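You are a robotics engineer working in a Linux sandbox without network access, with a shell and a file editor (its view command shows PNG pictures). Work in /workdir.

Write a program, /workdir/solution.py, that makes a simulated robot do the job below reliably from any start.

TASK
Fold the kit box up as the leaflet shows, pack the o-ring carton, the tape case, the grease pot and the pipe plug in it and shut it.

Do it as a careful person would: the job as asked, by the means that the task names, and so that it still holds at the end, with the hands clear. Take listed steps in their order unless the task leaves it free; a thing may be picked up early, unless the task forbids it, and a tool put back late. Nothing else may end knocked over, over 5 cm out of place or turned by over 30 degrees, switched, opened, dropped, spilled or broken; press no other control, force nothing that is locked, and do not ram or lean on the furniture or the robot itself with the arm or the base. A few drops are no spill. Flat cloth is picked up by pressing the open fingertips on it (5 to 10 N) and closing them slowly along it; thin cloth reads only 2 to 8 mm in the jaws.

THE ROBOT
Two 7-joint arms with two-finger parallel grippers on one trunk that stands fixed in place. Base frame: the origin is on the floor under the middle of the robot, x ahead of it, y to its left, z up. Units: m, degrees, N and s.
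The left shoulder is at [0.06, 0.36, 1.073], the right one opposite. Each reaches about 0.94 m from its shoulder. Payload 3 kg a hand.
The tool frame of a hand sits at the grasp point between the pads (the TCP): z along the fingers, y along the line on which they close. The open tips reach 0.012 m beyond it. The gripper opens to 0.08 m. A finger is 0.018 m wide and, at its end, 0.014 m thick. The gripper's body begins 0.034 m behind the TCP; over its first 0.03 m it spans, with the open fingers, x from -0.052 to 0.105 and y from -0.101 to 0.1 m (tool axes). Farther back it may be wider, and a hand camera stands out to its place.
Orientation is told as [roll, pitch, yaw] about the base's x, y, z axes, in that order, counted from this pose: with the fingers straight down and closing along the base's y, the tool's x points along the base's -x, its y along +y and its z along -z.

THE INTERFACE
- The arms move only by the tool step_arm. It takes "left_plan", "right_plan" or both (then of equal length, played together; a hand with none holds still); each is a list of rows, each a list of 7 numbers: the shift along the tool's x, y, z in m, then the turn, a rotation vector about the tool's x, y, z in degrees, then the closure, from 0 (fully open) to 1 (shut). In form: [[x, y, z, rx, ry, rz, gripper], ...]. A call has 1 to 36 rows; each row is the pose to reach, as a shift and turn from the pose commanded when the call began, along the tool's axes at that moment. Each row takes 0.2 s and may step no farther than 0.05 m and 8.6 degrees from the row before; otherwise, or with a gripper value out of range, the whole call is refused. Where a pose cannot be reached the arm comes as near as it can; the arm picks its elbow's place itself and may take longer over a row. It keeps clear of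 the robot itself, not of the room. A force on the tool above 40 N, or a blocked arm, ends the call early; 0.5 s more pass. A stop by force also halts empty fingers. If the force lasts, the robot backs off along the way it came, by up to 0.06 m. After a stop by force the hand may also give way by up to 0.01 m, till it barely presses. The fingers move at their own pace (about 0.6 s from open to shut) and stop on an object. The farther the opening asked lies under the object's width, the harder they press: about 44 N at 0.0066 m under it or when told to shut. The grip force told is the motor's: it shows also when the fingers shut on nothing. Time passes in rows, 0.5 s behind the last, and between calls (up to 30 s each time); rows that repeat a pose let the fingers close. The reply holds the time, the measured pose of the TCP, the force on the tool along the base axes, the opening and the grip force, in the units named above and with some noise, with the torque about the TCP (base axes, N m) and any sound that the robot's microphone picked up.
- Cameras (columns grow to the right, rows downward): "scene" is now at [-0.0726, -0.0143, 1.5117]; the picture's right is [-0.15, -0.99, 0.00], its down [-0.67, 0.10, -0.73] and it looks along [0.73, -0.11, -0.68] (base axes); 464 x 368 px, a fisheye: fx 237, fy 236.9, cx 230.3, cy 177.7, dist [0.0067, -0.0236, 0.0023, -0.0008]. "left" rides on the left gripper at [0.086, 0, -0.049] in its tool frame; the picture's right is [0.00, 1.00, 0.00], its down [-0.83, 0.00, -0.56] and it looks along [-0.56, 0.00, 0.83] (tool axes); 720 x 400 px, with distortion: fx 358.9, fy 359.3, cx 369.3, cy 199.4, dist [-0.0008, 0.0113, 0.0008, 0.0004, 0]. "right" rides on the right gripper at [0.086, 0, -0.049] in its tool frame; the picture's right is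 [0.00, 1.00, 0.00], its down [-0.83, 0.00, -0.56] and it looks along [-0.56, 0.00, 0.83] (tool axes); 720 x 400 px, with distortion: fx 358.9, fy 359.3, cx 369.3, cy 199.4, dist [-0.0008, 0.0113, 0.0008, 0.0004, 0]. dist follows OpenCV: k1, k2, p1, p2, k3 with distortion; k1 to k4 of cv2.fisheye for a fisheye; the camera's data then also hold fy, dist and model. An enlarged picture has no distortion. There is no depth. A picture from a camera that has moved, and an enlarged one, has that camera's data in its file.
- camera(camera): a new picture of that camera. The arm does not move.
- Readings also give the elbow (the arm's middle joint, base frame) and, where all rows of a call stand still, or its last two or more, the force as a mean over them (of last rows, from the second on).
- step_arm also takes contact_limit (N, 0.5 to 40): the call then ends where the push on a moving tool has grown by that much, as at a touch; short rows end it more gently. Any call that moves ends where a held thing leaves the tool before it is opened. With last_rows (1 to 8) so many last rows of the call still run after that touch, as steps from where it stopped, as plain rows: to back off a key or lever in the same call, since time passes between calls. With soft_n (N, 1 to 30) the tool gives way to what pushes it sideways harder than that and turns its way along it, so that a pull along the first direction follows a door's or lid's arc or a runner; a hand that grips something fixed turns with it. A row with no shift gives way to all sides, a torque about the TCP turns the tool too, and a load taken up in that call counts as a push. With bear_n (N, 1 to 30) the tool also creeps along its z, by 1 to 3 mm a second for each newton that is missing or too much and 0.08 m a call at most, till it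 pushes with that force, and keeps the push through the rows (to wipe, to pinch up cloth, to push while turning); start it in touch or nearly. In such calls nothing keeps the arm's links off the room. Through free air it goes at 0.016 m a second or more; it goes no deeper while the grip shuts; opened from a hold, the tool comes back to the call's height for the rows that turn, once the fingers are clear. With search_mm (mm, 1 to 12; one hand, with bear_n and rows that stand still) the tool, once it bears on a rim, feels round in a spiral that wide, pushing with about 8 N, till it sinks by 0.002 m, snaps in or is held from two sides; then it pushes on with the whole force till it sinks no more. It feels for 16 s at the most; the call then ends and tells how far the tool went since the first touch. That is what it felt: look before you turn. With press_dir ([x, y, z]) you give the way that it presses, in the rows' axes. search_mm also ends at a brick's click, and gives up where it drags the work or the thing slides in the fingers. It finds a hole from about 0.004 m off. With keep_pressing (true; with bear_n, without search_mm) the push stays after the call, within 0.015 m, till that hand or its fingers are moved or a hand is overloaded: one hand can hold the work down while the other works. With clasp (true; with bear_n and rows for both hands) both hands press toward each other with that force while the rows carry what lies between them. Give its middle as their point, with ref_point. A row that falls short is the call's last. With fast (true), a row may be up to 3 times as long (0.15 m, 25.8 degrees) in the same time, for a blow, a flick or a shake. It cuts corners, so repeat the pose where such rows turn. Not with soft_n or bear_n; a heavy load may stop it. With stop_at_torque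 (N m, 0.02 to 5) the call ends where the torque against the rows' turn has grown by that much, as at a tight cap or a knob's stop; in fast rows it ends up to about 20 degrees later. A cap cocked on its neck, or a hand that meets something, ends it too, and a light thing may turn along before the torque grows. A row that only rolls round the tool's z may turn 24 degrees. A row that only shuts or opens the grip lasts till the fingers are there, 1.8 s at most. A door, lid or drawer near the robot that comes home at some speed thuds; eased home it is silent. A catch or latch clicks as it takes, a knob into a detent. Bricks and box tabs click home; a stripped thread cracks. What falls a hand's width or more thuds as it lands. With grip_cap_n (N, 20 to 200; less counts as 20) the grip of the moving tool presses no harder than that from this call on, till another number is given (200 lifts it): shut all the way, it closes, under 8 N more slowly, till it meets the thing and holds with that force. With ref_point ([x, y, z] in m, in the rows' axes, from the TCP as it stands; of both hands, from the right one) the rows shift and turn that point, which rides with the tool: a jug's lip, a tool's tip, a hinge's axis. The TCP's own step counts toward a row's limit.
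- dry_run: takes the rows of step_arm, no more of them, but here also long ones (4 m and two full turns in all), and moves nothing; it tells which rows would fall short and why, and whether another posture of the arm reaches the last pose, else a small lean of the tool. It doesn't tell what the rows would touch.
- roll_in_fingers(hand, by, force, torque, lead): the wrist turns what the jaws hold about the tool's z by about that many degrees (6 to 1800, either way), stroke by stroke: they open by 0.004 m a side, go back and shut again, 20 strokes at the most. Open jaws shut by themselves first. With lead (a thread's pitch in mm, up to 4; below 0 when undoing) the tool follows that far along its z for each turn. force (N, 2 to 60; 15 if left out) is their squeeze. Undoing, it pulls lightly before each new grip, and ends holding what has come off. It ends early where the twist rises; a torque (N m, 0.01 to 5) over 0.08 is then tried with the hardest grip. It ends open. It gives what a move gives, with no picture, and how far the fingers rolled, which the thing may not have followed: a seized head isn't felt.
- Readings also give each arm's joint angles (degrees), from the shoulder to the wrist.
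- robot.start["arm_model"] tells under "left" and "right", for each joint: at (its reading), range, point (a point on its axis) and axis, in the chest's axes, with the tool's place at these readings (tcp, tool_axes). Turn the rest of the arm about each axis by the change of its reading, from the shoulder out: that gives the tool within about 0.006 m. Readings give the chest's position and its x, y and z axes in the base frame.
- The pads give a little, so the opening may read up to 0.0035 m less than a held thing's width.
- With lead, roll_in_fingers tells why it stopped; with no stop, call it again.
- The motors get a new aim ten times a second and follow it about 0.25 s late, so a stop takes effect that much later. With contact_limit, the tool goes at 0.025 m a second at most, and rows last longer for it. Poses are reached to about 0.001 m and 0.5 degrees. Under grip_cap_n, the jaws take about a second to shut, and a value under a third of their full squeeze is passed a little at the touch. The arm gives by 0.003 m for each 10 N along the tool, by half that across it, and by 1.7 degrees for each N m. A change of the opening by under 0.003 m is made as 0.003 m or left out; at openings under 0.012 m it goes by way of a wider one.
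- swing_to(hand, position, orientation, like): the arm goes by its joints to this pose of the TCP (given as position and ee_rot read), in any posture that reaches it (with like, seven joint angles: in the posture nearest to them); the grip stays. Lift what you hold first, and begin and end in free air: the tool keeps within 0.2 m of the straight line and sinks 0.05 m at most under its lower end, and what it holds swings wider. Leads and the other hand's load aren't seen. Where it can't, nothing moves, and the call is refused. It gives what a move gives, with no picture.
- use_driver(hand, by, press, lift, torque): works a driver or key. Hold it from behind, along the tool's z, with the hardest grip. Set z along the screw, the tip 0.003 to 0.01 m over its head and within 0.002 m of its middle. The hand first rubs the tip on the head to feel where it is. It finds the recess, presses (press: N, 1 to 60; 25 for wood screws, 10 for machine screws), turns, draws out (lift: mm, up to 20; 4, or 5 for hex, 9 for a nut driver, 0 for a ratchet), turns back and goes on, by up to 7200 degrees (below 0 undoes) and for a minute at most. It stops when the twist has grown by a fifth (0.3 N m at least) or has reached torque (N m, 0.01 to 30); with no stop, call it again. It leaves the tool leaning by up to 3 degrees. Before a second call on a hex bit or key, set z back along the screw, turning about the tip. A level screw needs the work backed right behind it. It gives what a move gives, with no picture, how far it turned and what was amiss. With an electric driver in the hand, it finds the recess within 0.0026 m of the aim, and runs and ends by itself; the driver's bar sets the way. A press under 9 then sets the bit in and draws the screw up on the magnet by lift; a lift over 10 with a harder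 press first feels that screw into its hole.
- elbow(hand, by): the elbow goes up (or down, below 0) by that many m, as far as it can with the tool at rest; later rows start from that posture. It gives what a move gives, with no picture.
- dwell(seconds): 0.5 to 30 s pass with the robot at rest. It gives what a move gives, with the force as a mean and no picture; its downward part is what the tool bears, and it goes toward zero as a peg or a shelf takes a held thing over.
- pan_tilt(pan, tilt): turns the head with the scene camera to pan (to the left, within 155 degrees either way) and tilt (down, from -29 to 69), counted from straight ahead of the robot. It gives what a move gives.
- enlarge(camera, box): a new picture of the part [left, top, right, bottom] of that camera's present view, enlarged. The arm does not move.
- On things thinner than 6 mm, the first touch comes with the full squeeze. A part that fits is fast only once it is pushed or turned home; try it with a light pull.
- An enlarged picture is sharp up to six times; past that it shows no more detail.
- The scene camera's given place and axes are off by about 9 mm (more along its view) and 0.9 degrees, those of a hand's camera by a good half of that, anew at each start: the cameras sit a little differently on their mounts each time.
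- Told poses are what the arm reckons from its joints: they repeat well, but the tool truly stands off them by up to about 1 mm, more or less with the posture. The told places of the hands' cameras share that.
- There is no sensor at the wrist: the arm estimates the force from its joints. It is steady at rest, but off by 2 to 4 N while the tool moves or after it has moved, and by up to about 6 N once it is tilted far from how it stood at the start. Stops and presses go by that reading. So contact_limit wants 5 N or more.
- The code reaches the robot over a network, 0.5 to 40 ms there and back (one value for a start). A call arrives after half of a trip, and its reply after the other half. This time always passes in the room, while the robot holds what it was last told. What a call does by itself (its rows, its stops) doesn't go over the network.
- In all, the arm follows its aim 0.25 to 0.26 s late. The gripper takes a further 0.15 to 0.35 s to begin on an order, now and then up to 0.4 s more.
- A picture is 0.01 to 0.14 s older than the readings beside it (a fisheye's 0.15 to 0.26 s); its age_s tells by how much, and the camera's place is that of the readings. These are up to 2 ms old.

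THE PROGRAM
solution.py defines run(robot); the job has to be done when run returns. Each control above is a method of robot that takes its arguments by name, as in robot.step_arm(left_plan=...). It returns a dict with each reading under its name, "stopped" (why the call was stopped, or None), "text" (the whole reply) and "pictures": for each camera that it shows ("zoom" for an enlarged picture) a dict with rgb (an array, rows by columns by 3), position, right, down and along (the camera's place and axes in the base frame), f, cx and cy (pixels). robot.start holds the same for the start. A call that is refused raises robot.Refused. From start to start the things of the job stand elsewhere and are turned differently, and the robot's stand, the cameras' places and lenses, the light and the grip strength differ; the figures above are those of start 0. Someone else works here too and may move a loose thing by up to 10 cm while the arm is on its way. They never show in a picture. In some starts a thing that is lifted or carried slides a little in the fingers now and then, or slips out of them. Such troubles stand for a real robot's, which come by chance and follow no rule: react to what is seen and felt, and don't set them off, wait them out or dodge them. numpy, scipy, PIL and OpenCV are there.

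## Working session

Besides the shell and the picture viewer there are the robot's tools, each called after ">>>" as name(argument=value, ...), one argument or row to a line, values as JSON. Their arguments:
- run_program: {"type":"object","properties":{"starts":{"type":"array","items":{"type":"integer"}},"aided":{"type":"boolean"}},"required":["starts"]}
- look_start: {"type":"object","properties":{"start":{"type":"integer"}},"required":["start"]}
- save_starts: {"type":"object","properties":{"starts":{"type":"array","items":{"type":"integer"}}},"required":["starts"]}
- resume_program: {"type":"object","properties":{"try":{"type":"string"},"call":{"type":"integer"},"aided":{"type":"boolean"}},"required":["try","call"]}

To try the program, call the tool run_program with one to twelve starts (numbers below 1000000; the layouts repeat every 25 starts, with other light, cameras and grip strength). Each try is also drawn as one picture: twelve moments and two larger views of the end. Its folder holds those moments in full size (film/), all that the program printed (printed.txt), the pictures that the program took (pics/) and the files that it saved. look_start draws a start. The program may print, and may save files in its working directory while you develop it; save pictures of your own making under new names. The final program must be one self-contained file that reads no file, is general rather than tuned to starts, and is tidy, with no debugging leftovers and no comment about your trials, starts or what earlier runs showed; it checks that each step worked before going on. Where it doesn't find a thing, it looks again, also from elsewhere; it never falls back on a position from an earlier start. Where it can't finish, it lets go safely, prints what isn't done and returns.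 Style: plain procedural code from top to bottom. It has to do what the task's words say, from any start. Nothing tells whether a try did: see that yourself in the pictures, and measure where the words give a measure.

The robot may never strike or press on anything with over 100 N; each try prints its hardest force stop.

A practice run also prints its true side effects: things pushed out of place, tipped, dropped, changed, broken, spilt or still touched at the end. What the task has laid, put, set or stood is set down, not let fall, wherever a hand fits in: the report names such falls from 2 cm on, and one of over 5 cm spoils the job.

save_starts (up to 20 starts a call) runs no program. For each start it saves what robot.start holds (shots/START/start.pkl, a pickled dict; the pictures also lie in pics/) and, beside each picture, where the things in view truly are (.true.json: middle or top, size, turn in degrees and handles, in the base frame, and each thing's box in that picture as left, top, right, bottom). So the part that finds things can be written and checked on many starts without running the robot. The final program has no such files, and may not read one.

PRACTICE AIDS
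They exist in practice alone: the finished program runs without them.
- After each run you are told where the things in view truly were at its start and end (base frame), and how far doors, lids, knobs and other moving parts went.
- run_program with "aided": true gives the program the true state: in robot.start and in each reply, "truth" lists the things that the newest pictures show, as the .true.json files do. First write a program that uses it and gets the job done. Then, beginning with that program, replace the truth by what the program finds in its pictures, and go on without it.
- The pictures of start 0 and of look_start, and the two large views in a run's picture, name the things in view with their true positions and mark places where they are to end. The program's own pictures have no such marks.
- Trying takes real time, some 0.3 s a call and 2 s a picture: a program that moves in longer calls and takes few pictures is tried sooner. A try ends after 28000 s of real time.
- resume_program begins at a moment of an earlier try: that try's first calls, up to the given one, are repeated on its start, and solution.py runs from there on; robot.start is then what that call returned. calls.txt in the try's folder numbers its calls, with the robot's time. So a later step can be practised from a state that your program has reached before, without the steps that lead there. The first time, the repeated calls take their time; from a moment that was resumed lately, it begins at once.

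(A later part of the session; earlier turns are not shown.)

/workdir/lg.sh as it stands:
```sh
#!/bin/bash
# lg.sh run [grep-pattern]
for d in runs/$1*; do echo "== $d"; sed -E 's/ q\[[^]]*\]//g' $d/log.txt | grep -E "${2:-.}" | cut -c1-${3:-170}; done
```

```bash
cd /workdir; wc src/*; ./lg.sh 057_start31 | head -80
```

```text
  175   764  5677 src/a_move.py
  450  3251 23619 src/b_see.py
  782  4149 30764 src/c_job.py
 1407  8164 60060 total
== runs/057_start31
== 0 @0 find the blank
== 1 @3 measure its place
#4 t=6 L[-200 -0.5 200] F[-1 1 -0] g79.9 R[80 0.1 200] F[1 -1 -2] g79.9 |  box[0.1 1.4 0.0]
#7 t=8 L[-200 0.1 100] F[-1 2 -0] g79.9 R[40 0.6 100] F[0 -1 0] g79.9 |  box[0.1 1.4 0.0]
   corner [230 33 -45] 70 sup [9.2 8.9 7.7 8.6] err [-0.3 0.2 0.3]
== 2 @9 slide it into reach
#10 t=17 L[-230 -66 100] F[0 -1 1] g79.9 R[8.9 -92 100] F[-1 -0 -1] g79.9 |  box[-23.9 -63 -3.3]
   look@12 moved [0.2 6.4 1.5] sup 0.81 err [-0.4 -0.3 -0.2] home 19
#13 t=22 L[-203 -8.3 99] F[-2 1 -0] g79.9 R[37 -17.5 100] F[1 -1 -1] g79.9 |  box[-1.0 -11.5 -1.8]
   look@15 moved [0.6 1.5 0.2] sup 0.83 err [-0.5 0.6 0.2] home 4
== 3 @15 fold up the right side wall
#16 t=25 L[-26.1 100 85] F[0 0 0] g79.9 R[25.9 -42 84] F[-0 -1 -3] g59.9 |  box[0.8 -0.0 -0.2]
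   look@18 moved [0.2 0.2 0.0] sup 0.75 RS=0(1.3) RFE=0(1.2) RBE=0(0.7) err [-0.2 0.6 0.2] home 4
#19 t=28 R[25.9 -41 4.1] F[-4 -5 16] g59.9 |  box[0.6 -0.2 -0.2]
#20 t=36 L[-27.0 83 37] F[-1 -0 0] g79.9 R[27.9 -44 4.7] F[-2 1 -0] g59.9 |  box[0.5 -17.2 -0.2]
   STOP stopped in row 36 (right hand): the force on the tool passed its limit at 40 N (the readings are from after the stop); the commanded pose is now the measured on
TROUBLE 20 a move ended early
#21 t=39 L[-27.3 85 101] F[-1 -0 -0] g79.9 R[27.1 -45 100] F[-1 1 -0] g74.0 |  box[-2.3 -17.2 -0.2]
#22 t=44 L[-199 1.7 210] F[-2 1 -0] g79.9 R[69 0.2 210] F[1 0 -3] g79.9 |  box[-2.3 -17.2 -0.2]
   look@25 moved [-2.7 -17.9 -0.1] sup 0.81 RS=6(1.4) RFE=0(1.1) RBE=-2(1.4) err [-0.8 -0.2 0.1] home 17
#26 t=48 L[-26.1 102 85] F[0 1 -0] g79.9 R[24.8 -42 84] F[1 -1 1] g59.9 |  box[0.4 0.7 -0.1]
   look@28 moved [0.3 0.4 0.1] sup 0.73 RS=0(1.3) RFE=0(1.2) RBE=-2(0.7) err [-0.2 -0.2 0.2] home 16
#29 t=52 R[25.5 -42 1.5] F[-1 -4 13] g59.9 |  box[0.8 -0.4 -0.2]
#30 t=60 L[-26.6 84 37] F[-0 1 1] g79.9 R[26.4 -44 1.6] F[-0 -1 -0] g59.9 |  box[1.4 -8.2 1.8]
   STOP stopped in row 36 (right hand): the force on the tool passed its limit at 40 N (the readings are from after the stop); the commanded pose is now the measured on
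TROUBLE 30 a move ended early
#31 t=63 L[-26.5 84 100] F[1 2 1] g79.9 R[26.3 -45 99] F[-1 -0 -1] g74.0 |  box[0.7 -7.5 1.8]
#32 t=67 L[-201 0.9 210] F[-2 1 0] g79.9 R[70 -0.1 209] F[-1 -1 0] g79.9 |  box[0.7 -7.5 1.8]
   look@35 moved [0.0 -7.6 2.0] sup 0.87 RS=0(1.4) RFE=0(1.1) RBE=0(1.4) err [-0.6 0.4 0.2] home 33
Traceback (most recent call last):
  File "solution.py", line 1483, in run
    try: _run(robot)
         ~~~~^^^^^^^
  File "solution.py", line 1403, in run
    persist(step, *arguments)
    ~~~~~~~^^^^^^^^^^^^^^^^^^
  File "solution.py", line 1478, in persist
    try: return _persist(step,*a)
                ~~~~~~~~^^^^^^^^^
  File "solution.py", line 1370, in persist
    take_stock()
    ~~~~~~~~~~^^
  File "solution.py", line 1362, in take_stock
    drag()
    ~~~~^^
  File "solution.py", line 673, in drag
    fingers = [("left", -200, 0)] + [("right", 40, 180)] * (angle("right side") < 20)
                                    ~~~~~~~~~~~~~~~~~~~~~^~~~~~~~~~~~~~~~~~~~~~~~~~~~
TypeError: can't multiply sequence by non-int of type 'numpy.bool'
```

```bash
cd /workdir; cat src/a_move.py src/b_see.py
```

```text
"""Fold the kit box, pack the four things in it and shut it.

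Lengths are in mm and angles in degrees. Moves are planned in the box's frame: the origin lies on the table under
the middle of its floor, u points to the front wall, v to the left of that and w up. The panels on the side of
positive v are called right. A pose of a hand is [u, v, w, yaw, lean along u, lean along v, opening].
"""
from types import SimpleNamespace

import cv2
import numpy as np
from scipy.ndimage import map_coordinates
from scipy.spatial.transform import Rotation

TABLE = 760.0
HANDS = ("left", "right")
RIGHT_SHOULDER = np.array([60.0, -360.0, 1073.0])
DOWN = np.diag([-1.0, 1.0, -1.0])
S = {}


class Trouble(Exception):
    """A step did not work."""


def need(condition, complaint):
    if not condition:
        raise Trouble(complaint)


# ---------------------------------------------------------------- moving the hands

def sin(a):
    return np.sin(np.radians(a))


def cos(a):
    return np.cos(np.radians(a))


def turned(xy, a):
    return np.asarray(xy, float) @ np.array([[cos(a), sin(a)], [-sin(a), cos(a)]])


def call(name, **arguments):
    try:
        reply = getattr(S["robot"], name)(**arguments)
    except S["robot"].Refused as refusal:
        raise Trouble(f"{name} was refused: {refusal}")
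    if "t" in reply:
        S["reply"] = reply
        S["clicks"] += reply["text"].count("click")
    return reply


def pose(uv, w, yaw, lean=(0, 0), gap=80):
    """Place of the fingertips, turn about the upright, lean of the hand's body and opening."""
    return np.array([uv[0], uv[1], w, yaw, lean[0], lean[1], gap], float)


def to_base(p):
    x, y, a = S["frame"]
    return pose(turned(p[:2], a) + (x, y), p[2], p[3] + a, turned(p[4:6], a), p[6])


def to_frame(p):
    x, y, a = S["frame"]
    return pose(turned(p[:2] - (x, y), -a), p[2], p[3] - a, turned(p[4:6], -a), p[6])


def tool(p):
    """TCP (m) and tool axes of a pose in the base frame."""
    lean = Rotation.from_rotvec([-p[5], p[4], 0], degrees=True)
    axes = (lean * Rotation.from_euler("z", p[3], degrees=True)).as_matrix() @ DOWN
    return (p[:3] + (0, 0, TABLE) - 12 * axes[:, 2]) / 1000, axes


def measured(hand, near_yaw=0):
    """A hand's pose in the base frame, by the last readings."""
    reply = S["reply"]
    turn = Rotation.from_euler("xyz", reply[hand + "_ee_rot"], degrees=True)
    up = turn.apply([0, 0, 1])
    lean = up[:2] * np.degrees(np.arccos(min(up[2], 1))) / max(np.hypot(*up[:2]), 1e-9)
    flat = Rotation.from_rotvec([lean[1], -lean[0], 0], degrees=True) * turn
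    yaw = near_yaw + (flat.as_euler("zyx", degrees=True)[0] - near_yaw + 180) % 360 - 180
    tip = np.array(reply[hand + "_position"]) * 1000 - 12 * up
    return pose(tip, tip[2] - TABLE, yaw, lean, opening(hand))


def opening(hand):
    return S["reply"][hand + "_grip_width"] * 1000


def at(hand):
    """The last pose planned for a hand."""
    return to_frame((S["queue"][hand] or [S["aim"][hand]])[-1])


def to(hand, goal, step=40, turn=8.3):
    """Plan a straight move in rows of at most step mm and turn degrees."""
    start = at(hand)
    way = goal - start
    rows = int(np.ceil(max(np.linalg.norm(way[:3]) / step, np.linalg.norm(way[3:6]) / turn, 1) - 1e-6))
    for k in range(1, rows + 1):
        S["queue"][hand].append(to_base(np.append((start + way * k / rows)[:6], goal[6])))


def shift(hand, uv=(0, 0), w=None, gap=None, step=40):
    p = at(hand)
    p[:2] += uv
    p[2] = p[2] if w is None else w
    p[6] = p[6] if gap is None else gap
    to(hand, p, step)


def stay(hand, rows=1):
    S["queue"][hand] += [to_base(at(hand))] * rows


def sync():
    """Let the hand with fewer planned rows wait for the other."""
    rows = max(len(q) for q in S["queue"].values())
    for hand in HANDS:
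        stay(hand, rows - len(S["queue"][hand]))


def over(hand, goal, height=85):
    """Plan to go up and across to a place above the goal."""
    if at(hand)[2] < height - 1:
        shift(hand, w=height, step=35)
    above = goal.copy()
    above[2] = max(height, goal[2])
    to(hand, above, 45)


def press(hand, goal, newton):
    """Plan to come down on flat card and bear on it."""
    touch = 3 + 9 * sin(np.hypot(*goal[4:6]))
    for w, step in ((touch + 12, 35), (touch + 4, 8), (touch - newton / 2.6, 2.6)):
        to(hand, pose(goal, w, goal[3], goal[4:6], goal[6]), step)


def plan_rows(hand, poses):
    origin, axes = tool(S["aim"][hand])
    rows = []
    for p in poses:
        tcp, goal = tool(p)
        turn = Rotation.from_matrix(axes.T @ goal).as_rotvec(degrees=True)
        rows.append([float(x) for x in (*axes.T @ (tcp - origin), *turn, np.clip(1 - p[6] / 80, 0, 1))])
    return rows


def play(**options):
    """Run the planned rows; tells whether they all ran."""
    hands = [hand for hand in HANDS if S["queue"][hand]]
    sync()
    queue, S["queue"] = S["queue"], {hand: [] for hand in HANDS}
    while queue["left"]:
        n = min(36, len(queue["left"]))
        while max(abs(p[3] - S["aim"][hand][3]) for hand in hands for p in queue[hand][:n]) > 160:
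            n -= 1
        reply = call("step_arm", **{hand + "_plan": plan_rows(hand, queue[hand][:n]) for hand in hands}, **options)
        for hand in hands:
            S["aim"][hand] = queue[hand][n - 1]
        if reply["stopped"] or "out of reach" in reply["text"]:
            for hand in HANDS:
                S["aim"][hand] = np.append(measured(hand, S["aim"][hand][3])[:6], S["aim"][hand][6])
            return False
        queue = {hand: rows[n:] for hand, rows in queue.items()}
    return True


def go(**options):
    need(play(**options), "a move ended early")


# ---------------------------------------------------------------- the shape of the box

def both_sides(half):
    return half + [(u, -v) for u, v in half[::-1]]


def blank():
    """The flat blank: each panel's parent, a point of its crease, the way away from the crease, and its outline."""
    panels = {
        "floor": (None, (-76.5, 0), (1, 0), both_sides([(-76.5, 86.5), (76.5, 86.5)])),
        "front wall": ("floor", (76.5, 0), (1, 0), both_sides([(76.5, 88), (124.9, 88)])),
        "wall top": ("front wall", (124.9, 0), (1, 0), both_sides([(124.9, 84), (131.6, 84)])),
        "inner wall": ("wall top", (131.6, 0), (1, 0), both_sides([(131.6, 83.8), (177.2, 81.3)])),
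        "back wall": ("floor", (-76.5, 0), (-1, 0), both_sides([(-124.5, 86.5), (-76.5, 86.5)])),
        "lid": ("back wall", (-124.5, 0), (-1, 0), both_sides([(-267.5, 82.6), (-124.5, 82.6)])),
        "flap": ("lid", (-267.5, 0), (-1, 0), both_sides([(-307, 66.2), (-267.5, 77.5)])),
    }
    for side, sign in (("right", 1), ("left", -1)):
        for name, parent, crease, out, outline in (
            ("side", "floor", (0, 86.5), (0, 1), [(-73.2, 86.5), (-73.2, 134.3), (73.2, 134.3), (73.2, 86.5)]),
            ("front ear", side + " side", (73.2, 0), (1, 0),
             [(73.2, 89.5), (73.2, 132.5), (113.3, 132.5), (133, 122.8), (133, 89.5)]),
            ("back ear", side + " side", (-73.2, 0), (-1, 0),
             [(-128.2, 89.5), (-128.2, 122.4), (-108, 132.5), (-73.2, 132.5), (-73.2, 89.5)]),
            ("wing", "lid", (0, 82), (0, 1),
             [(-260.6, 82), (-244.7, 122), (-174, 122), (-158, 113.7), (-144, 104.2), (-133.6, 93.6), (-130, 82)]),
            ("tab", "inner wall", (177.2, 0), (1, 0), [(177.2, 29), (177.2, 64.5), (180.2, 63.5), (180.2, 30)]),
        ):
            mirror = np.array([1, sign])
            panels[f"{side} {name}"] = (parent, mirror * crease, mirror * out, (mirror * outline)[::sign])
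    return panels


def within(outline, points):
    corners = np.array(outline, float)
    along = np.roll(corners, -1, 0) - corners
    off = points[:, None, :2] - corners
    return (along[:, 0] * off[..., 1] - along[:, 1] * off[..., 0] <= 0).all(1)


def rim_points():
    """Points along the rims of all panels and of the floor's slots: their panel's number, place and outward
    direction, and for those on a crease the number of the panel that turns about it (else -1)."""
    outlines = [panel[3] for panel in PANELS.values()]
    slots = [[(68, v), (72.3, v), (72.3, v + 37), (68, v + 37)] for v in (29, -66)]
    rows = []
    for k, outline in [*enumerate(outlines), *[(0, slot) for slot in slots]]:
        corners = np.array(outline, float)
        for a, b in zip(corners, np.roll(corners, -1, 0)):
            length = np.linalg.norm(b - a)
            count = int(length / 4) if length > 8 else 0
            rows += [[k, *a + (b - a) * (i + 0.5) / count, 0, *turned((b - a) / length, 90), 0] for i in range(count)]
    rows = np.array(rows)
    owner, place, outward = rows[:, 0].astype(int), rows[:, 1:4], rows[:, 4:]
    joints = [np.where(within(outline, place + 0.2 * outward) & (owner != k), np.maximum(owner, k), -1)
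              for k, outline in enumerate(outlines)]
    return owner, place, outward, np.max(joints, 0)


PANELS = blank()
OWNER, EDGE, OUTWARD, JOINT = rim_points()


def spin(axis, a):
    x, y, z = axis
    cross = np.array([[0, -z, y], [z, 0, -x], [-y, x, 0]])
    return np.eye(3) + sin(a) * cross + (1 - cos(a)) * cross @ cross


def placed(frame, angles):
    """Turn and shift of each panel, from the flat blank's middle plane to the room."""
    places = {None: (spin((0, 0, 1), frame[2]), np.array([frame[0], frame[1], TABLE + 1.5]))}
    for name, (parent, crease, out, _) in PANELS.items():
        turn, origin = places[parent]
        own = turn @ spin((out[1], -out[0], 0), angles.get(name, 0))
        places[name] = (own, origin + (turn - own)[:, :2] @ crease)
    return np.array([places[n][0] for n in PANELS]), np.array([places[n][1] for n in PANELS])


def apart(frame, other):
    """How far the blank's ends move between two of its places."""
    return max(np.linalg.norm(frame[:2] + turned((u, 0), frame[2]) - other[:2] - turned((u, 0), other[2]))
               for u in (-267, 130))


# ---------------------------------------------------------------- pictures

def camera_place(picture):
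    """Place and axes of a picture's camera, corrected for the way it sits on its mount."""
    mount = S["mount"][picture["camera"]]
    axes = np.array([picture["right"], picture["down"], picture["along"]]).T
    skew = Rotation.from_rotvec(mount[3:], degrees=True).as_matrix()
    return picture["position"] * 1000 + axes @ mount[:3], axes @ skew


def project(picture, points):
    """Pixels of points in the room; those out of sight come to lie far outside."""
    origin, axes = camera_place(picture)
    x, y, z = np.moveaxis((points - origin) @ axes, -1, 0)
    k = picture.get("dist", np.zeros(5))
    if picture.get("model") == "fisheye":
        r = np.hypot(x, y) + 1e-9
        a = np.arctan2(r, z)
        scale = a * np.polyval([*k[::-1], 1], a * a) / r
        x, y = x * scale, y * scale
    else:
        x, y = x / np.maximum(z, 1e-3), y / np.maximum(z, 1e-3)
        r = np.minimum(x * x + y * y, 3)
        scale = np.polyval([k[4], k[1], k[0], 1], r) + 2 * (k[2] * y + k[3] * x) * (r < 3)
        x, y = x * scale + k[3] * r, y * scale + k[2] * r
    return np.stack([picture["f"] * x + picture["cx"], picture.get("fy", picture["f"]) * y + picture["cy"]], -1)


def on_level(picture, pixel, height):
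    """The point at this height over the table that a pixel of a hand's camera shows."""
    origin, axes = camera_place(picture)
    ray = axes @ [(pixel[0] - picture["cx"]) / picture["f"], (pixel[1] - picture["cy"]) / picture["f"], 1]
    return (origin + ray * (TABLE + height - origin[2]) / min(ray[2], -1e-3))[:2]


def sample(image, pixels):
    """Values of a one-channel image at these pixels, nan outside it."""
    return map_coordinates(image, [pixels[..., 1], pixels[..., 0]], order=1, cval=np.nan)


def top_view(picture, layer, xs, ys, height):
    """One of a picture's layers as seen from above, on a level plane at this height over the table."""
    x, y = np.meshgrid(xs, ys, indexing="ij")
    return sample(picture[layer], project(picture, np.dstack([x, y, np.full(x.shape, TABLE + height)])))


def develop(picture):
    """Add layers to a picture: its true colours, their brightness and brownness, and where they are the card's."""
    rgb = cv2.GaussianBlur(picture["rgb"].astype(np.float32), (0, 0), 0.8) / S["white"][picture["camera"]]
    r, g, b = np.moveaxis(rgb, -1, 0)
    tint = np.log((r + 2) / (b + 2))
    hue_fits = (tint < 0.85) & (abs(np.log((r + 2) / (g + 2)) - 0.4 * tint) < 0.1)
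    picture.update(colour=rgb, light=np.log(g + 10), brown=r - b, card=np.clip((tint - 0.17) / 0.15, 0, 1) * hue_fits)
    return picture


def balance(pictures):
    """Take each camera's colour cast from the palest things that it shows in these pictures."""
    for camera in {p["camera"] for p in pictures}:
        pixels = np.concatenate([p["rgb"][::4, ::4].reshape(-1, 3) for p in pictures if p["camera"] == camera])
        pixels = pixels[pixels.max(1) < 250].astype(float)
        white = np.median(pixels[pixels.min(1) >= np.percentile(pixels.min(1), 90)], 0)
        S["white"][camera] = white / white[1]
    return [develop(p) for p in pictures]


def photo(camera):
    return develop(dict(call("camera", camera=camera)["pictures"][camera], camera=camera))


# ---------------------------------------------------------------- finding the box

def edge_points(picture, frame, angles, chosen):
    """The chosen rim points in the room, on the face that the camera sees, their outward and their face's directions."""
    turns, origins = placed(frame, angles)
    turn = turns[OWNER[chosen]]
    points = np.einsum("nij,nj->ni", turn, EDGE[chosen]) + origins[OWNER[chosen]]
    outward, face = np.einsum("nij,nj->ni", turn, OUTWARD[chosen]), turn[:, :, 2]
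    facing = np.sign(np.sum((camera_place(picture)[0] - points) * face, 1))
    facing *= 1 - 1.5 * np.maximum(outward[:, 2], 0) * (JOINT[chosen] < 0)
    return points + 1.5 * facing[:, None] * face, outward, face


def edges_in_view(picture, frame, angles, chosen, outline):
    """Those of the chosen rim points that no panel hides (with outline: and that have no card behind them),
    with their pixels, their normals in the picture and the pixels to a mm."""
    points, outward, face = edge_points(picture, frame, angles, chosen)
    eye = camera_place(picture)[0]
    pixels = project(picture, points)
    along = project(picture, points + np.cross(face, outward)) - pixels
    normals = turned(along, 90) / np.maximum(np.linalg.norm(along, axis=1, keepdims=True), 1e-9)
    across = np.sum((project(picture, points + outward) - pixels) * normals, 1)
    scale = picture["f"] / np.linalg.norm(points - eye, axis=1)
    size = np.array(picture["rgb"].shape[1::-1])
    seen = (abs(across) > 0.15 * scale) & (pixels > 3).all(1) & (pixels < size - 4).all(1)
    beyond = points + outward * (2 * scale / np.maximum(abs(across), 0.15 * scale))[:, None]
    for k, (turn, origin, panel) in enumerate(zip(*placed(frame, angles), PANELS.values())):
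        start = (eye - origin) @ turn
        for ends, anywhere in ((points - outward, False), (beyond, True))[:1 + outline]:
            ends = (ends - origin) @ turn
            through = start + (ends - start) * (start[2] / (start[2] - ends[:, 2:] + 1e-9))
            seen &= ~((anywhere | (start[2] * ends[:, 2] < 0)) & (OWNER[chosen] != k) & within(panel[3], through))
    return chosen[seen], pixels[seen], (normals * np.sign(across)[:, None])[seen], scale[seen]


def edge_drop(picture, pixels, normals, offsets):
    """How fully (0 to 1) and how steeply the card's colour ends at these offsets (px) from edge points."""
    places = pixels[:, None] + offsets[..., None] * normals[:, None]
    deep, inner, near, outer = (sample(picture["brown"], places + step * normals[:, None]) for step in (-4.5, -3, -1.2, 1.2))
    on_card = sample(picture["card"], places - 3 * normals[:, None]) > 0.5
    return np.nan_to_num((near - outer) / (np.fmax.reduce([deep, inner, near]) + 3) * on_card), np.nan_to_num(near - outer)


def match_edges(picture, frame, angles, reach):
    """The rim points that the picture shows within reach (mm) of where they should be: their numbers, pixels,
    normals and scales, and how many were looked for."""
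    chosen, pixels, normals, scale = edges_in_view(picture, frame, angles, np.arange(len(EDGE)), True)
    offsets = np.linspace(-1, 1, 41) * (reach * scale[:, None] + 1)
    drop, slope = edge_drop(picture, pixels, normals, offsets)
    peak = (drop[:, 1:-1] > 0.25) & (slope[:, 1:-1] >= slope[:, :-2]) & (slope[:, 1:-1] >= slope[:, 2:])
    best = np.argmax(peak * drop[:, 1:-1] * (1 - 0.5 * abs(np.linspace(-1, 1, 39))), 1) + 1
    rows = np.arange(len(chosen))
    a, b, c = (slope[rows, best + i] for i in (-1, 0, 1))
    offset = offsets[rows, best] + (offsets[:, 1] - offsets[:, 0]) * (a - c) / np.minimum(2 * (a - 2 * b + c), -1e-6)
    found = peak.any(1)
    return chosen[found], (pixels + offset[:, None] * normals)[found], normals[found], scale[found], len(chosen)


def misfit(pictures, matches, frame, angles):
    """How far (mm) the matched edges lie from the model's."""
    return np.concatenate([
        np.sum((project(p, edge_points(p, frame, angles, chosen)[0]) - pixels) * normals, 1) / scale
        for p, (chosen, pixels, normals, scale, _) in zip(pictures, matches)])


def support(pictures, frame, angles):
    """The share of the box's outline that the pictures show where it should be."""
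    matches = [match_edges(p, frame, angles, 2) for p in pictures]
    return np.sum(abs(misfit(pictures, matches, frame, angles)) < 1.2) / (sum(m[4] for m in matches) + 10)


def unpack(x, angles, loose, mounts):
    """Split the numbers of a fit into the box's place, its angles and the cameras' mounts."""
    S["mount"].update(zip(mounts, x[3 + len(loose):].reshape(-1, 6)))
    return x[:3], {**angles, **dict(zip(loose, x[3:]))}


def fit_box(pictures, frame, angles, mounts=(), reaches=(8, 5, 3, 2, 2)):
    """Fit the box's place, with some play in its folds, and the named cameras' mounts to the edges in the pictures.
    Gives the place and its support."""
    loose = [name for name in angles if abs(angles[name]) > 4]
    model = (angles, loose, mounts)
    prior = np.r_[frame, [angles[name] for name in loose], np.zeros(6 * len(mounts))]
    doubt = np.r_[10, 10, 4, [2 if name in ("front wall", "wall top", "inner wall") else 6 for name in loose],
                  [3, 3, 6, 0.4, 0.4, 0.4] * len(mounts)]
    x = prior
    for reach in reaches:
        matches = [match_edges(p, *unpack(x, *model), reach) for p in pictures]
        error = misfit(pictures, matches, *unpack(x, *model))
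        slopes = np.array([misfit(pictures, matches, *unpack(x + 0.01 * axis, *model)) - error
                           for axis in np.eye(len(x))]).T / 0.01
        step = np.zeros(len(x))
        for _ in range(6):
            weight = 0.3 / (1 + ((error + slopes @ step) / (reach / 4)) ** 2)
            normal = slopes.T @ (weight[:, None] * slopes) + np.diag(doubt ** -2.0)
            step = -np.linalg.solve(normal, slopes.T @ (weight * error) + (x - prior) / doubt ** 2)
        x = x + step
    return x[:3], support(pictures, *unpack(x, *model))


def edge_contrast(picture, pixels, normals):
    """How clearly (0 to 1) the picture shows an edge with card inside it at these points."""
    steps = []
    for way in (normals, turned(normals, 90)):
        values = sample(picture["light"], pixels[:, None] + np.arange(-3, 3.1)[:, None] * way[:, None])
        steps.append(np.nan_to_num(abs(values[:, 2:] - values[:, :-2]).max(1)))
    shade = np.clip((steps[0] - steps[1] / 2) / 0.15, 0, 1) * (sample(picture["card"], pixels - 4 * normals) > 0.5)
    drop = np.clip(edge_drop(picture, pixels, normals, np.array([[-1.5, 0, 1.5]]))[0].max(1) / 0.4, 0, 1)
    return np.maximum(shade, drop)


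def scan_angle(pictures, frame, angles, name, low, high):
    """The angle at which a panel's edges, with those of the panels beyond it, show best, and how well.
    Where two angles look much alike, the one near the expected angle is taken."""
    names, moving = list(PANELS), [name]
    for other in names:
        if PANELS[other][0] in moving and "ear" not in other:
            moving.append(other)
    folded = [k for k, other in enumerate(names) if other != name and angles.get(other, 0) > 45]
    chosen = np.flatnonzero(np.isin(OWNER, [names.index(n) for n in moving]) & np.isin(JOINT, [-1] + folded))
    tried, scores = np.arange(low, high + 1, 2), []
    for a in tried:
        views = [edges_in_view(p, frame, {**angles, name: a}, chosen, False) for p in pictures]
        scores.append(sum(np.sum(edge_contrast(p, *view[1:3]) - 0.3) for p, view in zip(pictures, views)))
    best = np.argmax(scores * np.where(abs(tried - angles.get(name, 0)) < 16, 1.25, 1))
    return tried[best], scores[best] / len(chosen)


def search_box(pictures, angles, middle, radius, turns):
    """The place near middle where the box's shape best covers what is card in the pictures, and how well."""
    cell, margin = 6, 60
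    n = int(radius / cell)
    steps = np.arange(-n - margin, n + margin + 1) * cell
    maps = [sum(np.nan_to_num(2 * top_view(p, "card", middle[0] + steps, middle[1] + steps, 2 + 16 * level) - 1)
                for p in pictures) for level in range(9)]
    turn, origin = placed((0, 0, 0), angles)
    best = (None, -np.inf)
    for a in turns:
        score = np.zeros((2 * n + 1, 2 * n + 1))
        for offset, weight in ((-8, 1.3), (8, -1)):
            points = (np.einsum("nij,nj->ni", turn[OWNER], EDGE + offset * OUTWARD) + origin[OWNER])[::2]
            levels = np.clip(np.round((points[:, 2] - TABLE) / 16), 0, 8).astype(int)
            for level, (i, j) in zip(levels, np.round(turned(points[:, :2], a) / cell).astype(int) + margin):
                score += weight * maps[level][i:i + 2 * n + 1, j:j + 2 * n + 1] / len(points)
        i, j = np.unravel_index(np.argmax(score), score.shape)
        if score[i, j] > best[1]:
            best = (np.array([middle[0] + (i - n) * cell, middle[1] + (j - n) * cell, a]), score[i, j])
    return best


def search_nearby(pictures, angles):
    return search_box(pictures, angles, S["frame"][:2], 132, S["frame"][2] + np.arange(-32, 33, 4))[0]


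def judge(pictures, guess):
    """From a guess of the box's place: its place, the support of that, and its angles with the watched ones measured."""
    angles = dict(S["angles"])
    frame, share = fit_box(pictures, guess, angles)
    for name, low, high in S["watched"]:
        angle, score = scan_angle(pictures, frame, angles, name, low, high)
        if score > 0.2:
            angles[name] = angle
    if S["watched"]:
        frame, share = fit_box(pictures, frame, angles)
    return frame, share, angles


def look(hands=HANDS):
    """Find the box anew with the hands' cameras and measure the watched folds; tells how far it has moved."""
    pictures = [photo(hand) for hand in hands]
    frame, share, angles = judge(pictures, S["frame"])
    guess = search_nearby(pictures, angles)
    if apart(guess, frame) > 12:
        other = judge(pictures, guess)
        if other[1] > share + 0.15:
            frame, share, angles = other
    need(share > 0.35, "the box is not seen where it was")
    moved = apart(frame, S["frame"])
    S["frame"], S["angles"] = frame, angles
    return moved


def corner_at(pictures, middle, a):
    """For a table that is turned by a: how clearly a corner shows behind middle and to its right, and where."""
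    along, across = np.arange(-560, 500, 3.0), np.arange(-330, 330, 3.0)
    flat = turned(np.stack(np.meshgrid(along, across, indexing="ij"), -1), a) + middle
    steps = np.zeros((2, len(along), len(across)))
    for p in pictures:
        pixels = project(p, np.dstack([flat, np.full(flat.shape[:2], TABLE)]))
        pale, card = sample(p["pale"], pixels), sample(p["card"], pixels)
        for axis in (0, 1):
            inner, outer = np.roll(pale, -1, axis), np.roll(pale, 1, axis)
            edge = np.clip((inner - outer - 0.05) / 0.25, 0, 1) * (inner > -0.4) * (np.roll(card, 2, axis) < 0.8)
            steps[axis] += np.nan_to_num(edge)
    near = np.cumsum(steps[0, :, ::-1], 1)[:, ::-1]
    side = np.cumsum(steps[1, ::-1], 0)[::-1]
    score = cv2.GaussianBlur(np.sqrt(near * side) + (near + side) / 4, (3, 3), 0)
    score = score[2:np.searchsorted(along, -200), 2:np.searchsorted(across, -50)]
    i, j = np.unravel_index(np.argmax(score), score.shape)
    return score[i, j], *middle + turned((along[i + 2], across[j + 2]), a), a


def find_corner(pictures, frame):
    """The table's corner behind the blank, with the direction of the edge that runs along it, and how clear it is."""
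    for p in pictures:
        r, g, b = np.moveaxis(p["colour"] + 5, -1, 0)
        p["pale"] = np.log(g / np.percentile(np.min(p["colour"], -1), 97)) - 2 * abs(np.log(r / b))
    rough = max(corner_at(pictures, frame[:2], a) for a in frame[2] + np.arange(-42, 43, 2))
    score, *corner = max(corner_at(pictures, frame[:2], a) for a in rough[3] + np.arange(-1.5, 1.6, 0.5))
    return np.array(corner), score


# ---------------------------------------------------------------- finding the things

# Length, width and height of each thing, and its place in the box.
THINGS = {"o-ring carton": (56, 38, 22, (23, 27)), "tape case": (52, 52, 20, (-27, -28)),
          "grease pot": (36, 36, 22, (-38, 37)), "pipe plug": (32, 32, 23, (34, -39))}


def find_tray(picture):
    """The middle of the greenest patch of the table within the arms' reach."""
    r, g, b = np.moveaxis(np.log(picture["colour"] + 3), -1, 0)
    picture["green"] = 1.0 * ((g - r > 0.25) & (g - b > 0.1))
    xs, ys = np.arange(300, 1100, 5.0), np.arange(-800, 400, 5.0)
    green = cv2.blur(np.nan_to_num(top_view(picture, "green", xs, ys, 5)), (31, 31))
    i, j = np.unravel_index(np.argmax(green), green.shape)
    return np.array([xs[i], ys[j]]) if green[i, j] > 0.1 else None


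def colour_masks(picture, name):
    """Where a picture has a thing's colour, by a looser and a stricter measure."""
    r, g, b = np.moveaxis(np.log(picture["colour"] + 3), -1, 0)
    if name == "pipe plug":
        grey = (abs(r - g) < 0.17) & (abs(b - g) < 0.2) & (r - b < 0.2)
        return [grey & (g < np.percentile(g, 97) - darker) for darker in (0.55, 1.1)]
    if name == "grease pot":
        return [(r > g) & (g - b - 1.5 * (r - g) > yellow) for yellow in (0.17, 0.5)]
    if name == "tape case":
        return [(r - g > pink) & (b - g > (r - g) / 2 - 0.15) for pink in (0.05, 0.17)]
    return [(b - r > blue) & (b - g > 0.4 * blue) for blue in (0.2, 0.45)]


def blobs(picture, name):
    """Convex outlines of the patches of a thing's colour that lie wholly in the picture."""
    rows, columns = picture["rgb"].shape[:2]
    found = []
    for mask in colour_masks(picture, name):
        mask = cv2.morphologyEx(mask.astype(np.uint8), cv2.MORPH_OPEN, np.ones((3, 3)))
        mask = cv2.morphologyEx(mask, cv2.MORPH_CLOSE, np.ones((5, 5)))
        for contour in cv2.findContours(mask, cv2.RETR_LIST, cv2.CHAIN_APPROX_SIMPLE)[0]:
            left, top, across, down = cv2.boundingRect(contour)
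            blob = cv2.convexHull(contour).astype(np.float32)
            area = cv2.contourArea(blob)
            filled = -cv2.contourArea(contour, True) > 0.5 * area
            if area > 200 and filled and min(left, top, columns - left - across, rows - top - down) >= 2:
                found.append(blob)
    return found


def thing_shape(name):
    """Points that span the coloured part of a thing."""
    length, width, height, _ = THINGS[name]
    ring = np.array([turned((width / 2, 0), a) for a in range(0, 360, 15)])
    if length > width:
        ring = np.array([(1, 1), (1, -1), (-1, -1), (-1, 1)]) * (length / 2, width / 2)
    layers = {"grease pot": [(1, 15), (1, height)], "pipe plug": [(1, 0), (1, 12), (0.65, height)]}
    return np.concatenate([np.c_[ring * size, np.full(len(ring), TABLE + 3.5 + w)]
                           for size, w in layers.get(name, [(1, 0), (1, height)])])


def middle_of(contour):
    moments = cv2.moments(contour)
    return np.array([moments["m10"], moments["m01"]]) / max(moments["m00"], 1e-9)


def find_thing(picture, name, near, radius):
    """The best match for a thing within radius of near: how well its outline fits (0 to 1), its place and its turn."""
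    shape, best = thing_shape(name), (0, None, 0)
    for blob in blobs(picture, name):
        seen = on_level(picture, middle_of(blob), 16)
        if np.linalg.norm(seen - near) > radius:
            continue
        for turn in range(0, 180 if name == "o-ring carton" else 1, 2):
            place = seen.copy()
            for _ in range(3):
                points = np.c_[turned(shape[:, :2], turn) + place, shape[:, 2]]
                outline = cv2.convexHull(project(picture, points).astype(np.float32))
                place += seen - on_level(picture, middle_of(outline), 16)
            shared = cv2.intersectConvexConvex(blob, outline)[0]
            fit = shared / (cv2.contourArea(blob) + cv2.contourArea(outline) - shared)
            if fit > best[0]:
                best = (fit, place, turn)
    return best
```

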